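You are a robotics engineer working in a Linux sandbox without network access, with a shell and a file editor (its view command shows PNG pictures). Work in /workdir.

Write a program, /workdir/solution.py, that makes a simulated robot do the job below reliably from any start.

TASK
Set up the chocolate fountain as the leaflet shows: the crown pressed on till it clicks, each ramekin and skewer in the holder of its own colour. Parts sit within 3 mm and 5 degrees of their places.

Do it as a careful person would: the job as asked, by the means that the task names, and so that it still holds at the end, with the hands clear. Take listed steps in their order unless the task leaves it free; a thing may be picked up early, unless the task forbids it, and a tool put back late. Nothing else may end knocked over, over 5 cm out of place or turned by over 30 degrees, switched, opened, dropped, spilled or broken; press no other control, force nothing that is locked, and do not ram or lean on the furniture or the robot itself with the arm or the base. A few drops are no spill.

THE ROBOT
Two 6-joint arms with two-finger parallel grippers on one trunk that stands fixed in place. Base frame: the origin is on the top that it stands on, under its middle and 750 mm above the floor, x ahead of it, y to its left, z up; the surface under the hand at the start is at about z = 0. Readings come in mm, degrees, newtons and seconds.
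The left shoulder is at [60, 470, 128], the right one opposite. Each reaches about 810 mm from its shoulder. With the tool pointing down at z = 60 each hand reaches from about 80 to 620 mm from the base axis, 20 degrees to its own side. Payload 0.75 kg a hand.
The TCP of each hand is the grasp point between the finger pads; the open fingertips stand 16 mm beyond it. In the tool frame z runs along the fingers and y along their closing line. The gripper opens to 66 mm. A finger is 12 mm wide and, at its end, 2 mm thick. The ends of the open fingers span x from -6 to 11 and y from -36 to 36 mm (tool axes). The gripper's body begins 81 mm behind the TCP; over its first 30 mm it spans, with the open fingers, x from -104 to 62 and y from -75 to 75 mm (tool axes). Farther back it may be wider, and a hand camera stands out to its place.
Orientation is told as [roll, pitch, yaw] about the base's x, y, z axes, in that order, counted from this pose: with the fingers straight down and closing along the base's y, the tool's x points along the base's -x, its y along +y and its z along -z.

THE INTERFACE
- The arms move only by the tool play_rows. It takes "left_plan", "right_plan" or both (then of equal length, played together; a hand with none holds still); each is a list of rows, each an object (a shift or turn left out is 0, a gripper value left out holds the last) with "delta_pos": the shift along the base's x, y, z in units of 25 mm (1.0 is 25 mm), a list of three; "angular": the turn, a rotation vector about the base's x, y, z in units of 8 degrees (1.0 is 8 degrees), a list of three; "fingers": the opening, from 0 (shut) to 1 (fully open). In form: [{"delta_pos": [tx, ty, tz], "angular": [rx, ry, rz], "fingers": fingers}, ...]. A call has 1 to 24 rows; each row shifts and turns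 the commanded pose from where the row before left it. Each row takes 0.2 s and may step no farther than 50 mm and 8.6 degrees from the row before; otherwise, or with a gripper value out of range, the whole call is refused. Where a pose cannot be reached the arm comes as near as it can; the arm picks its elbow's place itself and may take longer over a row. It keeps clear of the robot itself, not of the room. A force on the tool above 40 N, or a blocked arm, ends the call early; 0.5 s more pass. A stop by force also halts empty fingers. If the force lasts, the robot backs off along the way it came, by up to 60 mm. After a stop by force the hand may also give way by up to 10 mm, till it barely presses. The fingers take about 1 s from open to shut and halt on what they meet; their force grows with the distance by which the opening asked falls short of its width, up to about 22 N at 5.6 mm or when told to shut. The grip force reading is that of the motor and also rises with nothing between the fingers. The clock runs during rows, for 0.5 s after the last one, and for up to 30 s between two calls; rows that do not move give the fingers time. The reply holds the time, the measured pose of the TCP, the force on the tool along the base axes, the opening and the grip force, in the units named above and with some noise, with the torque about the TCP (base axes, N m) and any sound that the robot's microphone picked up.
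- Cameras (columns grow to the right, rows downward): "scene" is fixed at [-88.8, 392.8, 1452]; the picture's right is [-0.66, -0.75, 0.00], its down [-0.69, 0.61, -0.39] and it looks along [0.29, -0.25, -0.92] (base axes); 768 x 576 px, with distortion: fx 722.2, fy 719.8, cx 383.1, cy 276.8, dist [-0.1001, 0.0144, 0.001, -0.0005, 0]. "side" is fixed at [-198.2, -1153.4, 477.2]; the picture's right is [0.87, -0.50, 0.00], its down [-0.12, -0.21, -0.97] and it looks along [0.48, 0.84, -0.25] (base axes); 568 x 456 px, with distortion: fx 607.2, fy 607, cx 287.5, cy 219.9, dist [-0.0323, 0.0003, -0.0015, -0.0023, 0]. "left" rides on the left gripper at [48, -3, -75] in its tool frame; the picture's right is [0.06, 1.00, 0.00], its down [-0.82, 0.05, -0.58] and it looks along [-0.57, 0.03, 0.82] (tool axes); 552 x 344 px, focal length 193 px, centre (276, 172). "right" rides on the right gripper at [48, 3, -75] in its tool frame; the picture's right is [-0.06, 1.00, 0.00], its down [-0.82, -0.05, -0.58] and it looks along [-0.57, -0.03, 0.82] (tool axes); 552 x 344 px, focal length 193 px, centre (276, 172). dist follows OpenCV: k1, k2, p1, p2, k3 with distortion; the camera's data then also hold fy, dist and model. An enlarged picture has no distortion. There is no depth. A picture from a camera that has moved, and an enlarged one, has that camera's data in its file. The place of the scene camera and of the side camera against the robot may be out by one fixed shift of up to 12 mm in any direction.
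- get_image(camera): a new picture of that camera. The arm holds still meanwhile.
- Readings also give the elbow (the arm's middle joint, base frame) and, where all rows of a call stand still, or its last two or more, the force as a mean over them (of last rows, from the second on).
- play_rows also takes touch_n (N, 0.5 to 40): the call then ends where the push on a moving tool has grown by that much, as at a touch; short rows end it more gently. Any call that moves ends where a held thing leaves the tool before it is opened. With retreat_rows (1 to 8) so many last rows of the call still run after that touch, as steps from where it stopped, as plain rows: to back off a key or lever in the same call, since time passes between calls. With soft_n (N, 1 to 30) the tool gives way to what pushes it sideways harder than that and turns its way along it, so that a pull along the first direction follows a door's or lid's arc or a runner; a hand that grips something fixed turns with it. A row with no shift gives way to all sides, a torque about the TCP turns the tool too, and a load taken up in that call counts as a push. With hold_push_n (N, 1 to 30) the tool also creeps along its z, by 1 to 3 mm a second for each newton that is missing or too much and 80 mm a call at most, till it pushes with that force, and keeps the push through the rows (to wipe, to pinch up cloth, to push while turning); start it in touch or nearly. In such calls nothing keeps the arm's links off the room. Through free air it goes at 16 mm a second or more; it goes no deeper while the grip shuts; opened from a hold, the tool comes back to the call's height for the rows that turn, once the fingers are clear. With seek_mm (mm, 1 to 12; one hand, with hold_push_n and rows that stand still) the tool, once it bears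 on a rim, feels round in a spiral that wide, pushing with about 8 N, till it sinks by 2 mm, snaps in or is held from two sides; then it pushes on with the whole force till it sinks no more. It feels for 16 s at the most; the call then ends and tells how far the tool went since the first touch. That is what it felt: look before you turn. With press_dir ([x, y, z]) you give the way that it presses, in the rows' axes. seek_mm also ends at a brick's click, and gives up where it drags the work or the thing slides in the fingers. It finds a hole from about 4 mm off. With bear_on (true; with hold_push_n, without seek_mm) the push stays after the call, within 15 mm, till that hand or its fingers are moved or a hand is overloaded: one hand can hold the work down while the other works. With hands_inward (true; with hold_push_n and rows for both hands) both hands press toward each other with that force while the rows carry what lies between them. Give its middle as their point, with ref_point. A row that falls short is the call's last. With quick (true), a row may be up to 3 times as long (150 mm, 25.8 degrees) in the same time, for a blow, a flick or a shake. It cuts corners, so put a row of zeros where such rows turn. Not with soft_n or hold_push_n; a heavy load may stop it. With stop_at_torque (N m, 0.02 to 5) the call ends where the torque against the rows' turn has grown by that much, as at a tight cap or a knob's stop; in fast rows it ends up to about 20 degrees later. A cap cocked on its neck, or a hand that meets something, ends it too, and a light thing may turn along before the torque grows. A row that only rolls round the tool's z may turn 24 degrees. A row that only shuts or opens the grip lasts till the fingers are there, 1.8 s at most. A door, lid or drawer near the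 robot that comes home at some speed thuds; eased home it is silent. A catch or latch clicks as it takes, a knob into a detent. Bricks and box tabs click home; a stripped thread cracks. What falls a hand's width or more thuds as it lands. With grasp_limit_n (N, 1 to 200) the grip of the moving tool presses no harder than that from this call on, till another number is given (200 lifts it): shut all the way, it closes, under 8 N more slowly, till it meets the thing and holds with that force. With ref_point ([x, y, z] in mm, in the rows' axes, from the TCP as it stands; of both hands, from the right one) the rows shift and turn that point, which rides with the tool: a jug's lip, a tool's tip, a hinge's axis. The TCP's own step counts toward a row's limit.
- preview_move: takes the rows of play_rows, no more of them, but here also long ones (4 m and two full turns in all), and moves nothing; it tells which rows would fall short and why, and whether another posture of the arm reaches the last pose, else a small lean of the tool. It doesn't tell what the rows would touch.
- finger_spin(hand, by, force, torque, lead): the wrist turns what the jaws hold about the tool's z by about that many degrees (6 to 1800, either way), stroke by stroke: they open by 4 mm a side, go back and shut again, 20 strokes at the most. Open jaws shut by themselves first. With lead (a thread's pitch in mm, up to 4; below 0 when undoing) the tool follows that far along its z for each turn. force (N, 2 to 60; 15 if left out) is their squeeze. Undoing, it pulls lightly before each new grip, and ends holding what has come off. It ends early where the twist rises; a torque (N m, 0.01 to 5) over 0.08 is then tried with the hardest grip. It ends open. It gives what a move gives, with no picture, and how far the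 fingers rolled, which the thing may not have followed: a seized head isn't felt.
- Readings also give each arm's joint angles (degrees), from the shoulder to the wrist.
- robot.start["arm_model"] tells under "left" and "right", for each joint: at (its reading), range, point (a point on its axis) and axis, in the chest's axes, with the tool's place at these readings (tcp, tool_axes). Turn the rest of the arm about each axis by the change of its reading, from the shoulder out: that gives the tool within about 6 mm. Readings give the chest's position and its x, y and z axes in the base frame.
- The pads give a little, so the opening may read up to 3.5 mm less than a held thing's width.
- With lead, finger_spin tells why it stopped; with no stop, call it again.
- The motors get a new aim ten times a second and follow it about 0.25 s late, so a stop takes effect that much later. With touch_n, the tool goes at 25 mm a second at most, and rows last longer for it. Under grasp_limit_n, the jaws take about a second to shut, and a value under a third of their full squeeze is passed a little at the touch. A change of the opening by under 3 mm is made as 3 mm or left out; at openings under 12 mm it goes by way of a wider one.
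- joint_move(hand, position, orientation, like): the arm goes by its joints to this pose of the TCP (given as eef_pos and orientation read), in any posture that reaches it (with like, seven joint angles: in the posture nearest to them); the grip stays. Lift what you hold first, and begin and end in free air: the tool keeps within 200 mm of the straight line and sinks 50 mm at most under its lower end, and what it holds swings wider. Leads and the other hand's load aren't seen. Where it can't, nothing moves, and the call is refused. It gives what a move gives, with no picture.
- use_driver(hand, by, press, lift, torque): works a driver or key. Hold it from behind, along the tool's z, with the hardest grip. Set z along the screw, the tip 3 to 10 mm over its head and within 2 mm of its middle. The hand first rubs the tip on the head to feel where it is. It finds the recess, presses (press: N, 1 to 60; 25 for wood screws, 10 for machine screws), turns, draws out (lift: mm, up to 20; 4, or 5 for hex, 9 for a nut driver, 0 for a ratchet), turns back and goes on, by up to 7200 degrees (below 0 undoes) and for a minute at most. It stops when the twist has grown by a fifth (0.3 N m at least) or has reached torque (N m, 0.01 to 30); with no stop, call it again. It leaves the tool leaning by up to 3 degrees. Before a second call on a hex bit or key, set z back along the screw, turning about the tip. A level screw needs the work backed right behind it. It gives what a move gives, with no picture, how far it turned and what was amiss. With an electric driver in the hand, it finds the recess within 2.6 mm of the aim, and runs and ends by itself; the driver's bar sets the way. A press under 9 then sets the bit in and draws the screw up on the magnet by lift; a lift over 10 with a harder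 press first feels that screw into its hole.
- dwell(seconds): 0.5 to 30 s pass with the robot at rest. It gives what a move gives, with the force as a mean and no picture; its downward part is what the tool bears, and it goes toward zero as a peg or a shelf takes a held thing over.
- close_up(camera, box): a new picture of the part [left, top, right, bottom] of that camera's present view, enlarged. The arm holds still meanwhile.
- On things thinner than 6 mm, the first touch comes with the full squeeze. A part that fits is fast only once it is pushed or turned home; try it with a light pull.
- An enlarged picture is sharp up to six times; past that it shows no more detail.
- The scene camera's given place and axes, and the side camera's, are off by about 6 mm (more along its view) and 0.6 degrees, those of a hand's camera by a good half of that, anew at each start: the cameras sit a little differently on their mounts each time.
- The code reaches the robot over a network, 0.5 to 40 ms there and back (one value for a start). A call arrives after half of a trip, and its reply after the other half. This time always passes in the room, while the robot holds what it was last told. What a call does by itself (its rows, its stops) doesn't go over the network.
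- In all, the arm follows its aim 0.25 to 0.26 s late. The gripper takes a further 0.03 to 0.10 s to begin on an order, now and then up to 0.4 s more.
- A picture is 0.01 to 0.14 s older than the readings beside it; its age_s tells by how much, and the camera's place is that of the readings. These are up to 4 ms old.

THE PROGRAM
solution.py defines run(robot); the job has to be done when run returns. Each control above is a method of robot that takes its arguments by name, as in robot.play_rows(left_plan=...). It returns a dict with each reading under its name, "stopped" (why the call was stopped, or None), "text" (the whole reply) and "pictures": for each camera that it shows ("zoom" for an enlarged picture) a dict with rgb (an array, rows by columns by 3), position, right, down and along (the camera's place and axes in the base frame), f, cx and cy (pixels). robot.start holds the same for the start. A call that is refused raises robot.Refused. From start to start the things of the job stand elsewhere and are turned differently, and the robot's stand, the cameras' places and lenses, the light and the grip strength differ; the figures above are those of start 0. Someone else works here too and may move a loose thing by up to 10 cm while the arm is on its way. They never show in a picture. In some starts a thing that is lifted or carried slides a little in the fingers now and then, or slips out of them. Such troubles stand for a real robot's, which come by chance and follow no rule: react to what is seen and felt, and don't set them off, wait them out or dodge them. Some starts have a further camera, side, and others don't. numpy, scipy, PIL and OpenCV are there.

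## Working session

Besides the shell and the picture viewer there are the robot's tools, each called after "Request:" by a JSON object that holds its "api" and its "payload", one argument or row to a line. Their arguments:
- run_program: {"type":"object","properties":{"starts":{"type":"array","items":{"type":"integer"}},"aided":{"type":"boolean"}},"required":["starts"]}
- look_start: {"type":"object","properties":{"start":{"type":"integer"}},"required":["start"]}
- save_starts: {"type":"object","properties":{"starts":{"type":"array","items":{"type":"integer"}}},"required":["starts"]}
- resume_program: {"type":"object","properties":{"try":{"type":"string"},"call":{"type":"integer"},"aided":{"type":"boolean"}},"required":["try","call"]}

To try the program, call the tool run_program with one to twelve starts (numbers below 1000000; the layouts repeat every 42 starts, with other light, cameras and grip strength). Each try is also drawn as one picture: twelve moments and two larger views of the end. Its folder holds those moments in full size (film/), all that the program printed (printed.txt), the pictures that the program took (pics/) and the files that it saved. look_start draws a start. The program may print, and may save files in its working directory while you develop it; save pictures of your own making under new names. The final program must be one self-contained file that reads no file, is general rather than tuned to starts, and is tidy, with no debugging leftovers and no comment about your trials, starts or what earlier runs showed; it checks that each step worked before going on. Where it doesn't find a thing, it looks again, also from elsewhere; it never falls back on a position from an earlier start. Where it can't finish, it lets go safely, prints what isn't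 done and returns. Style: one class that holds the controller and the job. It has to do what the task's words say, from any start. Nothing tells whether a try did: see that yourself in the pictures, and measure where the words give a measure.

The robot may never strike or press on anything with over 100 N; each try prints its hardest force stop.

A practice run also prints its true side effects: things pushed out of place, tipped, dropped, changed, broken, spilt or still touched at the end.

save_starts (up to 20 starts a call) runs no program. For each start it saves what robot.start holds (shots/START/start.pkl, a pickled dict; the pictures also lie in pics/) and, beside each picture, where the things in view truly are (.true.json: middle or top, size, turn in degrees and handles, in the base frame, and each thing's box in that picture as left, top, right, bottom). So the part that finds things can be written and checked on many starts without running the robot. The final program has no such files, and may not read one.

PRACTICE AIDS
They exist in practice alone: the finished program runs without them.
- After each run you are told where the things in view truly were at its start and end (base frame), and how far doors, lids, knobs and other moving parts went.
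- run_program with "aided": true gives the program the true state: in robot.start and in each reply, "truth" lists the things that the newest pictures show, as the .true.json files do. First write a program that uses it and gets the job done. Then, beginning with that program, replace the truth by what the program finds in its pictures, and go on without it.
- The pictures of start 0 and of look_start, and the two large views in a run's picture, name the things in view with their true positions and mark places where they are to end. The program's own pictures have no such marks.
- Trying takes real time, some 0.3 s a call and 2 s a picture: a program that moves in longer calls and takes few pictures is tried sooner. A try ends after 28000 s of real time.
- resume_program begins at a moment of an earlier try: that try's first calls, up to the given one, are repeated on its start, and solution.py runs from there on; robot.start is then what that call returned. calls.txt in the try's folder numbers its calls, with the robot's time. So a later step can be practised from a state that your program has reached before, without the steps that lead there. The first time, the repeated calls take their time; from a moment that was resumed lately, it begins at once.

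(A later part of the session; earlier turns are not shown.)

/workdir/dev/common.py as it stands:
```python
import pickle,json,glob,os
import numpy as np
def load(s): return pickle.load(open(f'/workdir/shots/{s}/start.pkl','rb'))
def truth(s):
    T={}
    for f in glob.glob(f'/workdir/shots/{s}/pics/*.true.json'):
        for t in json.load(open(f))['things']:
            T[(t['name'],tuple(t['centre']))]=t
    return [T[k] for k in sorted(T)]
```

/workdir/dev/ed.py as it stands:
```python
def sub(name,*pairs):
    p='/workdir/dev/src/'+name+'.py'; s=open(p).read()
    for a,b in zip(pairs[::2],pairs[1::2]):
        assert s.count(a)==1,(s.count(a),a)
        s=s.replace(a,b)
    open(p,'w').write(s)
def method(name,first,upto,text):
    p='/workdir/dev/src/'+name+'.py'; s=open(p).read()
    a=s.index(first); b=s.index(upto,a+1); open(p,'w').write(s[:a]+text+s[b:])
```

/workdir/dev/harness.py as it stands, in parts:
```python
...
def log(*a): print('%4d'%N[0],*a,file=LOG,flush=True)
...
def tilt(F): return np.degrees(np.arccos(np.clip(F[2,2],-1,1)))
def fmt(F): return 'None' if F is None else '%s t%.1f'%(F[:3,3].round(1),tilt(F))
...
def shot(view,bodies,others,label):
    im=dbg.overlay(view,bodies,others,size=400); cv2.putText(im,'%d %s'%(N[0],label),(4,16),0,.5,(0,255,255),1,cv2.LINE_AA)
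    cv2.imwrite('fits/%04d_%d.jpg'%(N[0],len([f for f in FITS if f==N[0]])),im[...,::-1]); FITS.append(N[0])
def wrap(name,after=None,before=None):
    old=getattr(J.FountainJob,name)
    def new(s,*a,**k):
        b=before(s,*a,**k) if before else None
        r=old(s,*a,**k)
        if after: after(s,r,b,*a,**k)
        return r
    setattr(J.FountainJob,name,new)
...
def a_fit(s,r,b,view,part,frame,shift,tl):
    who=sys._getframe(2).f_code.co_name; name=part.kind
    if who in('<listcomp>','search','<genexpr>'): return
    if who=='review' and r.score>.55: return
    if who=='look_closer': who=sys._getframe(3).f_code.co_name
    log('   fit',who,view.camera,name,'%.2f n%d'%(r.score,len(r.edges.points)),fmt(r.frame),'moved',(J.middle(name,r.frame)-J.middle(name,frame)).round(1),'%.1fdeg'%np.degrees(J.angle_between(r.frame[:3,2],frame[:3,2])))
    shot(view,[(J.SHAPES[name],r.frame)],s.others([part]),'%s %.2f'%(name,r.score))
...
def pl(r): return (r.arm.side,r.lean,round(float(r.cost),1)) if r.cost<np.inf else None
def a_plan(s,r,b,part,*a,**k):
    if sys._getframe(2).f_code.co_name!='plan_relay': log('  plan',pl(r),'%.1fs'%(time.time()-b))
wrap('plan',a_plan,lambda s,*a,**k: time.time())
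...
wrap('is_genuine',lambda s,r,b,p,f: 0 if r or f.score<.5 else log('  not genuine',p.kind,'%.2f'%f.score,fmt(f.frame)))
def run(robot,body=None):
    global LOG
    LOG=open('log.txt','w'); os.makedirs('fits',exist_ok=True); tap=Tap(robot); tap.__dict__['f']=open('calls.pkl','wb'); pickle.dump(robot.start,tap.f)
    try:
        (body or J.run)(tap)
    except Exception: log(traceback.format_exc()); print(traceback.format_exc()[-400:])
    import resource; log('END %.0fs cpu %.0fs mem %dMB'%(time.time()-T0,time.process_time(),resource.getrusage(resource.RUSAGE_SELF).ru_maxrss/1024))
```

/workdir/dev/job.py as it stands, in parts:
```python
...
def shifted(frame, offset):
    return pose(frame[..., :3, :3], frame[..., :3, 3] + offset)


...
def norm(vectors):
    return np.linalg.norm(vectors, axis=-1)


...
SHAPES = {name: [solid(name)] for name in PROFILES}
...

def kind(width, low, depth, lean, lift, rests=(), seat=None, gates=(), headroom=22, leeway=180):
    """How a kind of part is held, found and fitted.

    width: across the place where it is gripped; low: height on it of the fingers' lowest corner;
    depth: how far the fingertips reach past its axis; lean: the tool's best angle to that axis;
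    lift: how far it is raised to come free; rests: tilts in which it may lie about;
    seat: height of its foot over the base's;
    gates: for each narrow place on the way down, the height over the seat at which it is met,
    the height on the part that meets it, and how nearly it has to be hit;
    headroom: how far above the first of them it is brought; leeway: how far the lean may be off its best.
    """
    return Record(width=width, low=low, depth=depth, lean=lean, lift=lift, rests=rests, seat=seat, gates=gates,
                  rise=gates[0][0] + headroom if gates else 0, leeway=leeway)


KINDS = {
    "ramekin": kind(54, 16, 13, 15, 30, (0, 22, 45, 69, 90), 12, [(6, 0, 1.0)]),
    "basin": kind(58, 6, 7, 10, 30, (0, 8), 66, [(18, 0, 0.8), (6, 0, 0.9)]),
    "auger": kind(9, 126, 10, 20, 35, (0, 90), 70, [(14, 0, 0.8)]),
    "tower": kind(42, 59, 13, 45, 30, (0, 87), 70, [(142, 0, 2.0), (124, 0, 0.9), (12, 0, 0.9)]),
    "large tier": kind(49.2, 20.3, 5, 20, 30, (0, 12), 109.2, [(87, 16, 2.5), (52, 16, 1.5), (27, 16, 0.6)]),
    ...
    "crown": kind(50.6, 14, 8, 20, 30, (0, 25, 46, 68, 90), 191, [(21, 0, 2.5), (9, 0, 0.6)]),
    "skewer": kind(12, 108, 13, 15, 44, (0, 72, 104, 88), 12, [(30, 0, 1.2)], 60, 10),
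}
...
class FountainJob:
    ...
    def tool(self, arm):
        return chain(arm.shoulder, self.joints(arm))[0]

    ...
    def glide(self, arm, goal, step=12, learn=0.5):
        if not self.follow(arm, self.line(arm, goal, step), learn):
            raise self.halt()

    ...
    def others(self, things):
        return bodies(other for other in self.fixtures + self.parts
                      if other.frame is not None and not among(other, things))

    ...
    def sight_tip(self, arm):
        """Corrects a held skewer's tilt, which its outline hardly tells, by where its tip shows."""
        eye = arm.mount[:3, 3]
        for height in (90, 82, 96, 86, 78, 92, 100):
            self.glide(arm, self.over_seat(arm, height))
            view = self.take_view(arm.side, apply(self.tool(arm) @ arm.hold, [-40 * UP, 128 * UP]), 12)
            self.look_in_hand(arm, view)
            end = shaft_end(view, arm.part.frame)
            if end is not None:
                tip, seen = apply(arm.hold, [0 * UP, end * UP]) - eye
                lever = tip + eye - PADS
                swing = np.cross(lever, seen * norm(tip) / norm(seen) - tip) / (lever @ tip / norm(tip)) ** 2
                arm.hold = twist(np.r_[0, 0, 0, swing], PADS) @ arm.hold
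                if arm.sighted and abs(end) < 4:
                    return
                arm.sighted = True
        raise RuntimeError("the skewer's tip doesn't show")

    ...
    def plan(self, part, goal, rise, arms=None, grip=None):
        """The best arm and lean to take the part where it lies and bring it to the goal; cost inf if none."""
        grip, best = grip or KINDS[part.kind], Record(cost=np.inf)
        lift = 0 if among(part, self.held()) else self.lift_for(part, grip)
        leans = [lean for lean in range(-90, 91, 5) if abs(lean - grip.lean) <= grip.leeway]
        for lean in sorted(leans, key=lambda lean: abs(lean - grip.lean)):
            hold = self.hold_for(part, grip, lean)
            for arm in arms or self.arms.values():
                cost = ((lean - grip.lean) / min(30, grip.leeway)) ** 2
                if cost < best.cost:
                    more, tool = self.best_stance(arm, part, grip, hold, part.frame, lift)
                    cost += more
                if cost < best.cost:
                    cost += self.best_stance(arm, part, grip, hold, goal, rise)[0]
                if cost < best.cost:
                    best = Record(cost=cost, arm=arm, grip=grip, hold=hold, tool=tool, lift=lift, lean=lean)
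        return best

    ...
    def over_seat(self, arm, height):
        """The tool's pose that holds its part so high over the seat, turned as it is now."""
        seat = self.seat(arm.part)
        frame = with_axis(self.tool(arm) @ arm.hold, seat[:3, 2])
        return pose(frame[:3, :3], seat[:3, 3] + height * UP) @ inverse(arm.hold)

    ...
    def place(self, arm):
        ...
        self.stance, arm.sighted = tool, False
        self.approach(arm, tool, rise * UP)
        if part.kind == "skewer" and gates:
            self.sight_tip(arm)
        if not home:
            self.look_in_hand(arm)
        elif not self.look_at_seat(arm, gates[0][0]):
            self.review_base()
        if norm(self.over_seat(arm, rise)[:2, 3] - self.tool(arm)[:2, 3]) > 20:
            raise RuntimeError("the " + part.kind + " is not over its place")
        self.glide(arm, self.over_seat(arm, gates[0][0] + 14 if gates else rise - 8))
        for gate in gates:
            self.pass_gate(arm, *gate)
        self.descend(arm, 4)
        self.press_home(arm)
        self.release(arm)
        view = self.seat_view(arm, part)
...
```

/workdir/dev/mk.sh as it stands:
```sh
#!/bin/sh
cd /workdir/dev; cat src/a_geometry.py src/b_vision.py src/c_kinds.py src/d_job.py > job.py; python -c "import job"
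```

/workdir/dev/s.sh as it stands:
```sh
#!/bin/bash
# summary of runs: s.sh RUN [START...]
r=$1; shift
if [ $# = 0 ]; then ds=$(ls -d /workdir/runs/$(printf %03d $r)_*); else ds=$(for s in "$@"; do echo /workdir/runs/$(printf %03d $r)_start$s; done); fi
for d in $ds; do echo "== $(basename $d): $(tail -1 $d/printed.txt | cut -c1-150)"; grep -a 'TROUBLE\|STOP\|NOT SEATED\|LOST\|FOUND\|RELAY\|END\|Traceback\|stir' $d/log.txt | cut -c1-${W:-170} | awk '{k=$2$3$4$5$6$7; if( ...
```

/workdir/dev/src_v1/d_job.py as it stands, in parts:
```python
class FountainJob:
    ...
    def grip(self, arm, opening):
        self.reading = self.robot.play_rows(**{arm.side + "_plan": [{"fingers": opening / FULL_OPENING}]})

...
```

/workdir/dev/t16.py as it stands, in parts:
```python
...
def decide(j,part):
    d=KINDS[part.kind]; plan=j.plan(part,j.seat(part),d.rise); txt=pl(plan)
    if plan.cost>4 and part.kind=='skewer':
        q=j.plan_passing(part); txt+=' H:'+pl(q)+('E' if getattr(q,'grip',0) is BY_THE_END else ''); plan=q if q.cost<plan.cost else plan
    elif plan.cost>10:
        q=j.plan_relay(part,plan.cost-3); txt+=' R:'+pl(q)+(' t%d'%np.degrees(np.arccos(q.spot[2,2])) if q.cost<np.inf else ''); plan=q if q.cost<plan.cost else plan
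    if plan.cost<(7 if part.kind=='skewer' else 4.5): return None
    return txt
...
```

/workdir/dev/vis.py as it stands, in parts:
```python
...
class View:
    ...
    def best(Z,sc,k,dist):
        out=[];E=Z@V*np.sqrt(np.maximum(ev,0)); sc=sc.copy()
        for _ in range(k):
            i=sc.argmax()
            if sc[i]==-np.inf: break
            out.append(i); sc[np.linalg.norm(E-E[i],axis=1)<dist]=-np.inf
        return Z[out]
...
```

```bash
cd /workdir/dev; cat > e4.py <<'E'
from ed import *
sub('c_kinds','kind(12, 108, 13, 15, 44, (0, 72, 104, 88), 12, [(30, 0, 1.2)], 60, 10)','kind(12, 105, 13, 17, 44, (0, 72, 104, 88), 12, [(30, 0, 1.2)], 13)',
'gates=(), headroom=22, leeway=180):','gates=(), leeway=180):',
'''    headroom: how far above the first of them it is brought; leeway: how far the lean may be off its best.
''','''    leeway: how far the lean may be off its best.
''','gates[0][0] + headroom if','gates[0][0] + 22 if')
sub('d_job','min(30, grip.leeway)) ** 2','min(30, grip.leeway / 1.6)) ** 2',
'''        for height in (90, 82, 96, 86, 78, 92, 100):
            self.glide(arm, self.over_seat(arm, height))
''','''        for aside in (15, -15, 20, -20, 13, -13):
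            over = self.over_seat(arm, KINDS["skewer"].rise - 2)
            self.glide(arm, shifted(over, aside * over[:3, 1]))
''',
'''        if norm(self.over_seat(arm, rise)[:2, 3] - self.tool(arm)[:2, 3]) > 20:''','''        if norm(self.over_seat(arm, rise)[:2, 3] - self.tool(arm)[:2, 3]) > 35:''')
E
python e4.py; ./mk.sh; export OPENBLAS_NUM_THREADS=1
python - <<'E'
s=open('/workdir/dev/t16.py').read()
s=s.replace("if plan.cost<(7 if","if getattr(plan,'lean',0)!=30 and plan.cost<(7 if")
open('/workdir/dev/t16.py','w').write(s)
E
python t16.py $(seq 0 20) > o1.txt 2>&1 & python t16.py $(seq 21 41) > o2.txt 2>&1; wait; cat o1.txt o2.txt | grep ske; python -m pyflakes job.py 2>&1 | head; awk 'length>120' job.py
```

```text
python3.13: No module named pyflakes
            hand=arm.side, position=tool[:3, 3].tolist(), like=np.insert(told * JOINT_SIGNS[arm.side] / DEG, 2, 0).tolist(),
                    room = np.minimum(room, norm((grid - apply(thing.frame, item.at + item.middle))[:, :2]) - item.radius)
```

```bash
cd /workdir/dev; cat o1.txt o2.txt | wc -l; python - <<'E'
s=open('harness.py').read()
s=s.replace("if who in('<listcomp>','search','<genexpr>'): return","if who in('<listcomp>','search','<genexpr>','fit_lying','fit_upright'): return")
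s=s.replace("def run(robot,body=None):","""def a_note(s,r,b,p,f):
    if p.kind!='skewer' or s.holder_colours and p.last_seen is not None:
        log('  note',p.kind,'%.2f'%f.score,fmt(p.frame),'slid',(p.frame[2,3]-f.frame[2,3]).round())
        if tilt(f.frame)>5 or p.last_seen is not None: shot(f.view,[(J.SHAPES[p.kind],f.frame)],s.others([p]),'note %s %.2f'%(p.kind,f.score))
wrap('note',a_note)
wrap('oddities',lambda s,r,b,t: log('  odd',[(round(float(o[0]),2),*o[1][:2].astype(int).tolist()) for o in r]))
wrap('plan_passing',lambda s,r,b,*a: log('  PASS',pl(r)))
def run(robot,body=None):""")
s=s.replace("if sys._getframe(2).f_code.co_name!='plan_relay':","if sys._getframe(2).f_code.co_name not in('plan_relay','plan_passing'):")
open('harness.py','w').write(s)
E
python -c "import harness"; cat ../solution.py
```

```text
42
import os; os.environ['OPENBLAS_NUM_THREADS']='1'
import sys; sys.path.insert(0,'/workdir/dev')
from harness import run
```

Request:
{"api": "run_program", "payload": {
  "starts": [0,3,9,12,13,27]
}}

```text
start 0: the program ran to its end; ended at 828 s after 659 calls; force stops 0; side effects: none; picture: runs/018_start0/film.png
truly, at the start (base frame, mm): fountain base middle [397.0, 71.0, 54.0], turned -90.0 degrees; fountain basin middle [456.0, 308.0, 32.0], turned -90.0 degrees; auger middle [497.0, 443.0, 95.0], turned -90.0 degrees; fountain tower middle [410.0, -129.0, 77.0], turned -90.0 degrees; large tier middle [332.0, 472.0, 27.0], turned 159.0 degrees; medium tier middle [295.0, 308.0, 25.0], turned -147.0 degrees; small tier middle [410.0, -217.0, 24.0], turned -90.0 degrees; strawberry ramekin middle [318.0, -124.0, 34.0], turned -90.0 degrees; sponge ramekin middle [226.0, -287.0, 28.0], turned 33.0 degrees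; marshmallow ramekin middle [318.0, -300.0, 34.0], turned -90.0 degrees; dipping skewer middle [505.0, -143.0, 88.0], turned -90.0 degrees; dipping skewer middle [502.0, -302.0, 88.0], turned -90.0 degrees; dipping skewer middle [502.0, -224.0, 88.0], turned -90.0 degrees; dipping skewer middle [505.0, -108.0, 88.0], turned -90.0 degrees; dipping skewer middle [506.0, -262.0, 88.0], turned -90.0 degrees; dipping skewer middle [505.0, -186.0, 88.0], turned -90.0 degrees
truly, at the end (base frame, mm): fountain base middle [397.0, 71.0, 54.0], turned -90.0 degrees; fountain basin middle [397.0, 70.0, 98.0], turned -118.0 degrees; auger middle [398.0, 70.0, 153.0], turned -141.0 degrees; fountain tower middle [398.0, 69.0, 147.0], turned -91.0 degrees; large tier middle [398.0, 68.0, 136.0], turned 112.0 degrees; medium tier middle [397.0, 69.0, 165.0], turned -154.0 degrees; small tier middle [397.0, 69.0, 191.0], turned 29.0 degrees; strawberry ramekin middle [322.0, 143.0, 46.0], turned -71.0 degrees; sponge ramekin middle [292.0, 72.0, 46.0], turned -39.0 degrees; marshmallow ramekin middle [322.0, -1.0, 46.0], turned -61.0 degrees; dipping skewer middle [505.0, -143.0, 88.0], turned -90.0 degrees; dipping skewer middle [502.0, -302.0, 88.0], turned -90.0 degrees; dipping skewer middle [502.0, -224.0, 88.0], turned -90.0 degrees; dipping skewer middle [505.0, -109.0, 88.0], turned -90.0 degrees; dipping skewer middle [506.0, -261.0, 88.0], turned -90.0 degrees; dipping skewer middle [505.0, -187.0, 88.0], turned -90.0 degrees
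Not in place: crown, skewer, skewer, skewer, skewer, skewer, skewer - the crown is not where it was

start 3: the program ran to its end; ended at 846 s after 786 calls; force stops 0; side effects: none; picture: runs/018_start3/film.png
truly, at the start (base frame, mm): fountain base middle [397.0, -29.0, 54.0], turned -90.0 degrees; fountain basin middle [456.0, 208.0, 32.0], turned -90.0 degrees; auger middle [497.0, 343.0, 95.0], turned -90.0 degrees; fountain tower middle [419.0, -217.0, 77.0], turned 108.0 degrees; large tier middle [313.0, 405.0, 24.0], turned 136.0 degrees; medium tier middle [305.0, 183.0, 25.0], turned -90.0 degrees; small tier middle [410.0, -317.0, 24.0], turned -90.0 degrees; strawberry ramekin middle [337.0, -226.0, 34.0], turned 120.0 degrees; sponge ramekin middle [309.0, -398.0, 34.0], turned 79.0 degrees; marshmallow ramekin middle [247.0, -237.0, 34.0], turned -86.0 degrees; dipping skewer middle [505.0, -243.0, 88.0], turned -90.0 degrees; dipping skewer middle [502.0, -402.0, 88.0], turned -90.0 degrees; dipping skewer middle [502.0, -324.0, 88.0], turned -90.0 degrees; dipping skewer middle [505.0, -208.0, 88.0], turned -90.0 degrees; dipping skewer middle [506.0, -361.0, 88.0], turned -90.0 degrees; dipping skewer middle [505.0, -286.0, 88.0], turned -90.0 degrees
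truly, at the end (base frame, mm): fountain base middle [397.0, -28.0, 54.0], turned -90.0 degrees; fountain basin middle [397.0, -30.0, 98.0], turned -119.0 degrees; auger middle [397.0, -29.0, 153.0], turned -134.0 degrees; fountain tower middle [398.0, -30.0, 147.0], turned 110.0 degrees; large tier middle [397.0, -30.0, 136.0], turned 45.0 degrees; medium tier middle [398.0, -30.0, 165.0], turned -108.0 degrees; small tier middle [397.0, -30.0, 191.0], turned -77.0 degrees; strawberry ramekin middle [321.0, 44.0, 46.0], turned -169.0 degrees; sponge ramekin middle [293.0, -29.0, 46.0], turned 107.0 degrees; marshmallow ramekin middle [322.0, -101.0, 46.0], turned -85.0 degrees; dipping skewer middle [222.0, -12.0, 6.0], turned 179.0 degrees; dipping skewer middle [240.0, -10.0, 18.0], turned -24.0 degrees; dipping skewer middle [482.0, 55.0, 88.0], turned 21.0 degrees; dipping skewer middle [481.0, -115.0, 88.0], turned -130.0 degrees; dipping skewer middle [447.0, -135.0, 88.0], turned -59.0 degrees; dipping skewer middle [405.0, -151.0, 88.0], turned -110.0 degrees
Not in place: skewer, skewer - no grip suits the skewer

start 9: the program ran to its end; ended at 735 s after 559 calls; force stops 0; side effects: none; picture: runs/018_start9/film.png
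truly, at the start (base frame, mm): fountain base middle [297.0, 71.0, 54.0], turned -90.0 degrees; fountain basin middle [356.0, 308.0, 32.0], turned -90.0 degrees; auger middle [397.0, 443.0, 95.0], turned -90.0 degrees; fountain tower middle [312.0, -111.0, 77.0], turned -93.0 degrees; large tier middle [257.0, 426.0, 27.0], turned -90.0 degrees; medium tier middle [157.0, 305.0, 25.0], turned 11.0 degrees; small tier middle [455.0, -384.0, 12.0], turned -130.0 degrees; strawberry ramekin middle [218.0, -124.0, 34.0], turned -90.0 degrees; sponge ramekin middle [109.0, -178.0, 27.0], turned 101.0 degrees; marshmallow ramekin middle [215.0, -329.0, 34.0], turned 5.0 degrees; dipping skewer middle [405.0, -143.0, 88.0], turned -90.0 degrees; dipping skewer middle [402.0, -302.0, 88.0], turned -90.0 degrees; dipping skewer middle [402.0, -224.0, 88.0], turned -90.0 degrees; dipping skewer middle [405.0, -108.0, 88.0], turned -90.0 degrees; dipping skewer middle [406.0, -261.0, 88.0], turned -90.0 degrees; dipping skewer middle [405.0, -186.0, 88.0], turned -90.0 degrees
truly, at the end (base frame, mm): fountain base middle [297.0, 71.0, 54.0], turned -90.0 degrees; fountain basin middle [298.0, 71.0, 98.0], turned -119.0 degrees; auger middle [297.0, 71.0, 153.0], turned -143.0 degrees; fountain tower middle [299.0, 71.0, 147.0], turned -92.0 degrees; large tier middle [299.0, 71.0, 136.0], turned -140.0 degrees; medium tier middle [299.0, 72.0, 165.0], turned 11.0 degrees; small tier middle [299.0, 72.0, 191.0], turned -98.0 degrees; strawberry ramekin middle [222.0, 144.0, 46.0], turned -79.0 degrees; sponge ramekin middle [192.0, 72.0, 46.0], turned -6.0 degrees; marshmallow ramekin middle [221.0, -1.0, 46.0], turned 36.0 degrees; dipping skewer middle [305.0, 192.0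, 88.0], turned 21.0 degrees; dipping skewer middle [349.0, 177.0, 88.0], turned 0.0 degrees; dipping skewer middle [385.0, 152.0, 88.0], turned 31.0 degrees; dipping skewer middle [385.0, -10.0, 88.0], turned -119.0 degrees; dipping skewer middle [346.0, -40.0, 88.0], turned -69.0 degrees; dipping skewer middle [302.0, -49.0, 88.0], turned -90.0 degrees
The fountain is set up.

start 12: the program ran to its end; ended at 739 s after 545 calls; force stops 0; side effects: none; picture: runs/018_start12/film.png
truly, at the start (base frame, mm): fountain base middle [397.0, 21.0, 54.0], turned -90.0 degrees; fountain basin middle [456.0, 258.0, 32.0], turned -90.0 degrees; auger middle [497.0, 393.0, 95.0], turned -90.0 degrees; fountain tower middle [403.0, -195.0, 77.0], turned -57.0 degrees; large tier middle [255.0, 378.0, 27.0], turned -102.0 degrees; medium tier middle [305.0, 233.0, 25.0], turned -90.0 degrees; small tier middle [486.0, -453.0, 12.0], turned -46.0 degrees; strawberry ramekin middle [206.0, -208.0, 27.0], turned -88.0 degrees; sponge ramekin middle [318.0, -262.0, 34.0], turned -90.0 degrees; marshmallow ramekin middle [266.0, -389.0, 34.0], turned 118.0 degrees; dipping skewer middle [505.0, -193.0, 88.0], turned -90.0 degrees; dipping skewer middle [502.0, -352.0, 88.0], turned -90.0 degrees; dipping skewer middle [502.0, -274.0, 88.0], turned -90.0 degrees; dipping skewer middle [505.0, -158.0, 88.0], turned -90.0 degrees; dipping skewer middle [506.0, -311.0, 88.0], turned -90.0 degrees; dipping skewer middle [505.0, -236.0, 88.0], turned -90.0 degrees
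truly, at the end (base frame, mm): fountain base middle [397.0, 21.0, 54.0], turned -90.0 degrees; fountain basin middle [398.0, 22.0, 98.0], turned -110.0 degrees; auger middle [397.0, 21.0, 153.0], turned -127.0 degrees; fountain tower middle [398.0, 22.0, 147.0], turned 55.0 degrees; large tier middle [399.0, 22.0, 136.0], turned -128.0 degrees; medium tier middle [399.0, 22.0, 165.0], turned -80.0 degrees; small tier middle [398.0, 22.0, 191.0], turned -31.0 degrees; strawberry ramekin middle [322.0, 95.0, 46.0], turned 11.0 degrees; sponge ramekin middle [293.0, 22.0, 46.0], turned -80.0 degrees; marshmallow ramekin middle [322.0, -51.0, 46.0], turned 158.0 degrees; dipping skewer middle [405.0, 142.0, 88.0], turned 23.0 degrees; dipping skewer middle [447.0, 128.0, 88.0], turned 19.0 degrees; dipping skewer middle [483.0, 102.0, 88.0], turned 40.0 degrees; dipping skewer middle [485.0, -63.0, 88.0], turned -129.0 degrees; dipping skewer middle [447.0, -88.0, 88.0], turned -79.0 degrees; dipping skewer middle [406.0, -97.0, 88.0], turned -100.0 degrees
The fountain is set up.

start 13: the program ran to its end; ended at 854 s after 636 calls; force stops 0; side effects: none; picture: runs/018_start13/film.png
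truly, at the start (base frame, mm): fountain base middle [347.0, 71.0, 54.0], turned -90.0 degrees; fountain basin middle [406.0, 308.0, 32.0], turned -90.0 degrees; auger middle [447.0, 443.0, 95.0], turned -90.0 degrees; fountain tower middle [360.0, -129.0, 77.0], turned -90.0 degrees; large tier middle [230.0, 477.0, 24.0], turned 131.0 degrees; medium tier middle [255.0, 283.0, 25.0], turned -90.0 degrees; small tier middle [360.0, -217.0, 24.0], turned -90.0 degrees; strawberry ramekin middle [155.0, -126.0, 27.0], turned 92.0 degrees; sponge ramekin middle [263.0, -225.0, 34.0], turned -160.0 degrees; marshmallow ramekin middle [228.0, -308.0, 34.0], turned 172.0 degrees; dipping skewer middle [455.0, -143.0, 88.0], turned -90.0 degrees; dipping skewer middle [452.0, -302.0, 88.0], turned -90.0 degrees; dipping skewer middle [452.0, -224.0, 88.0], turned -90.0 degrees; dipping skewer middle [455.0, -108.0, 88.0], turned -90.0 degrees; dipping skewer middle [456.0, -261.0, 88.0], turned -90.0 degrees; dipping skewer middle [455.0, -186.0, 88.0], turned -90.0 degrees
truly, at the end (base frame, mm): fountain base middle [347.0, 71.0, 54.0], turned -90.0 degrees; fountain basin middle [346.0, 73.0, 98.0], turned -110.0 degrees; auger middle [347.0, 72.0, 153.0], turned -137.0 degrees; fountain tower middle [346.0, 72.0, 147.0], turned -80.0 degrees; large tier middle [346.0, 71.0, 136.0], turned -40.0 degrees; medium tier middle [347.0, 72.0, 165.0], turned -100.0 degrees; small tier middle [347.0, 72.0, 191.0], turned -101.0 degrees; strawberry ramekin middle [272.0, 145.0, 46.0], turned -83.0 degrees; sponge ramekin middle [243.0, 72.0, 46.0], turned -161.0 degrees; marshmallow ramekin middle [271.0, -1.0, 46.0], turned -158.0 degrees; dipping skewer middle [356.0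, 188.0, 88.0], turned 31.0 degrees; dipping skewer middle [399.0, 178.0, 88.0], turned -71.0 degrees; dipping skewer middle [436.0, 152.0, 88.0], turned 33.0 degrees; dipping skewer middle [432.0, -14.0, 88.0], turned -120.0 degrees; dipping skewer middle [397.0, -39.0, 88.0], turned -102.0 degrees; dipping skewer middle [357.0, -51.0, 88.0], turned -71.0 degrees
The fountain is set up.

start 27: the program ran to its end; ended at 856 s after 662 calls; force stops 0; side effects: none; picture: runs/018_start27/film.png
truly, at the start (base frame, mm): fountain base middle [385.0, 20.0, 54.0], turned -89.0 degrees; fountain basin middle [439.0, 258.0, 32.0], turned -89.0 degrees; auger middle [478.0, 394.0, 95.0], turned -89.0 degrees; fountain tower middle [417.0, -178.0, 77.0], turned 104.0 degrees; large tier middle [276.0, 380.0, 27.0], turned 83.0 degrees; medium tier middle [273.0, 240.0, 25.0], turned -104.0 degrees; small tier middle [520.0, -438.0, 12.0], turned 23.0 degrees; strawberry ramekin middle [310.0, -177.0, 34.0], turned -89.0 degrees; sponge ramekin middle [194.0, -351.0, 27.0], turned 97.0 degrees; marshmallow ramekin middle [324.0, -276.0, 34.0], turned -45.0 degrees; dipping skewer middle [497.0, -192.0, 88.0], turned -89.0 degrees; dipping skewer middle [497.0, -351.0, 88.0], turned -89.0 degrees; dipping skewer middle [496.0, -273.0, 88.0], turned -89.0 degrees; dipping skewer middle [496.0, -157.0, 88.0], turned -89.0 degrees; dipping skewer middle [500.0, -311.0, 88.0], turned -89.0 degrees; dipping skewer middle [498.0, -235.0, 88.0], turned -89.0 degrees
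truly, at the end (base frame, mm): fountain base middle [385.0, 20.0, 54.0], turned -89.0 degrees; fountain basin middle [386.0, 19.0, 98.0], turned -108.0 degrees; auger middle [386.0, 20.0, 153.0], turned -130.0 degrees; fountain tower middle [387.0, 19.0, 147.0], turned 157.0 degrees; large tier middle [387.0, 18.0, 136.0], turned 56.0 degrees; medium tier middle [387.0, 18.0, 165.0], turned -82.0 degrees; small tier middle [387.0, 19.0, 191.0], turned 103.0 degrees; strawberry ramekin middle [309.0, 92.0, 46.0], turned -148.0 degrees; sponge ramekin middle [281.0, 19.0, 46.0], turned -21.0 degrees; marshmallow ramekin middle [312.0, -54.0, 46.0], turned -24.0 degrees; dipping skewer middle [391.0, 141.0, 88.0], turned 11.0 degrees; dipping skewer middle [435.0, 128.0, 88.0], turned 32.0 degrees; dipping skewer middle [469.0, 108.0, 88.0], turned 41.0 degrees; dipping skewer middle [474.0, -58.0, 88.0], turned -129.0 degrees; dipping skewer middle [440.0, -87.0, 88.0], turned -69.0 degrees; dipping skewer middle [392.0, -99.0, 88.0], turned -98.0 degrees
The fountain is set up.
```

```bash
cd /workdir/dev && ./s.sh 18 2>&1 | head -150
```

```text
== 018_start0: Not in place: crown, skewer, skewer, skewer, skewer, skewer, skewer - the crown is not where it was
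 137   stir to -3 h 1.0 off [ 0.2 -0.9] F [6.5, -8.4, -0.5]
 215   stir to 3 h 1.2 off [-1.3 -0.3] F [8.7, -9.3, -3.9]
 300   stir to 13 h 13.7 off [ 0.  -0.3] F [6.7, 10.0, 1.1]
 316 STOP stopped in row 6 (right hand): the held thing left the tool; the commanded pose is now the measured one
 316 TROUBLE RuntimeError('the arm was stopped: stopped in row 6 (right hand): the held thing left the tool; the commanded pose is now the measured one') < install place 
 317 LOST crown [ 526.5 -353.6  139.2] t6.7
 343 FOUND crown [420.2 -35.1  52.3] t99.0 None
 343   RELAY None None 18.9s
 343 LOST crown [420.2 -35.1  52.3] t99.0
 343 TROUBLE RuntimeError('no grip suits the crown') < install fetch
 366 FOUND crown [423.3   2.5  41.7] t70.2 None
 369 LOST crown [423.3   2.5  41.7] t70.2
 369 TROUBLE RuntimeError('the crown is not where it was') < install fetch close_in aim_at
 410 FOUND crown [370.8 162.5  50.5] t92.8 None
 410   RELAY None None 20.6s
 410 LOST crown [370.8 162.5  50.5] t92.8
 410 TROUBLE RuntimeError('no grip suits the crown') < install fetch
 451 FOUND crown [458.  204.4  63.8] t88.4 None
 453 LOST crown [458.  204.4  63.8] t88.4
 453 TROUBLE RuntimeError('the crown is not where it was') < install fetch close_in aim_at
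 485 FOUND crown [260.   96.4  42.6] t103.2 None
 487 TROUBLE RuntimeError('no room for the fingers at the crown') < install fetch close_in aim_at
 495 LOST crown [250.7 110.   42.2] t114.9
 533 FOUND crown [495.7 375.4  27.7] t60.0 None
 537 LOST crown [512.9 373.9  35.5] t48.0
== 018_start12: The fountain is set up.
 316   stir to 0 h 4.0 off [-0.8  0.5] F [11.3, 15.2, 6.6]
 545 END 731s cpu 49s mem 487MB
== 018_start13: The fountain is set up.
 285   stir to 13 h 14.2 off [-0.3  0.5] F [9.5, 18.4, 2.7]
 310   stir to 0 h 2.1 off [-0.2 -0. ] F [5.3, 11.2, 1.4]
 412 TROUBLE RuntimeError("the skewer's tip doesn't show") < install place sight_tip
 585 TROUBLE RuntimeError('no room for the fingers at the skewer') < install hand_over close_in aim_at
 636 END 848s cpu 57s mem 497MB
== 018_start27: The fountain is set up.
  70 LOST ramekin [593.5 613.8  24. ] t78.0
  70 TROUBLE RuntimeError('the ramekin is not where it was') < install fetch close_in aim_at
  89 FOUND ramekin [549.9 647.7  31.6] t100.4 0
  92 LOST ramekin [549.9 647.7  31.6] t100.4
  92 TROUBLE RuntimeError('the ramekin is not where it was') < install fetch close_in aim_at
 114 FOUND ramekin [ 215.6 -349.7   27.6] t90.6 1
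 154   stir to -3 h 1.2 off [0.8 0.9] F [7.8, 25.4, 2.7]
 230   stir to 5 h 5.2 off [-0.8 -0.2] F [10.4, -15.2, 4.4]
 269   stir to 3 h 5.0 off [0.5 0. ] F [7.1, 10.1, -1.5]
 334   stir to 15 h 15.9 off [-1.4 -0.7] F [10.9, -16.9, 4.4]
 370 LOST crown [ 208.7 -330.6   33.1] t78.9
 370 TROUBLE RuntimeError('the crown is not where it was') < install fetch close_in aim_at
 390 FOUND crown [ 382.2 -411.6   16.9] t66.0 None
 430 FOUND skewer [ 501.6 -355.    24. ] t3.9 1
 662 END 918s cpu 87s mem 617MB
== 018_start3: Not in place: skewer, skewer - no grip suits the skewer
  96   stir to -3 h 0.2 off [0.6 0.6] F [-1.1, -2.8, 11.0]
 172   stir to 5 h 3.9 off [0.8 0.3] F [3.5, -4.2, -4.0]
 235   stir to 18 h 17.6 off [ 0.7 -0.2] F [12.1, -16.9, 1.5]
 315   stir to 0 h 2.9 off [0.3 0.2] F [11.0, 11.1, 4.3]
 368 TROUBLE RuntimeError('no room for the fingers at the skewer') < install hand_over close_in aim_at
 399 LOST skewer [268.6  -0.5  13.2] t4.7
 420 FOUND skewer [225.4 -84.9   2.8] t87.8 0
 545 TROUBLE RuntimeError('no room for the fingers at the skewer') < install hand_over close_in aim_at
 579 LOST skewer [257.1   9.  -28.4] t2.5
 604 FOUND skewer [211.9 -67.2  44.3] t102.3 1
 604 LOST skewer [225.4 -84.9   2.8] t87.8
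 604 TROUBLE RuntimeError('no grip suits the skewer') < install fetch
 615 FOUND skewer [223.9 -79.3   3.8] t88.1 0
 615 LOST skewer [223.9 -79.3   3.8] t88.1
 615 TROUBLE RuntimeError('no grip suits the skewer') < install fetch
 626 FOUND skewer [224.4 -78.7   1.9] t85.7 0
 626 LOST skewer [211.9 -67.2  44.3] t102.3
 626 TROUBLE RuntimeError('no grip suits the skewer') < install fetch
 648 FOUND skewer [217.3 -72.5  15.9] t88.3 1
 648 LOST skewer [217.3 -72.5  15.9] t88.3
 648 TROUBLE RuntimeError('no grip suits the skewer') < install fetch
 659 FOUND skewer [217.7 -72.2  14.7] t87.9 1
 659 LOST skewer [224.4 -78.7   1.9] t85.7
 659 TROUBLE RuntimeError('no grip suits the skewer') < install fetch
 670 FOUND skewer [224.3 -79.7   2.5] t87.7 0
== 018_start9: The fountain is set up.
 507   stir to 21 h 20.5 off [-0.5  0.2] F [11.8, 15.6, 2.5]
 559 END 744s cpu 52s mem 505MB
```

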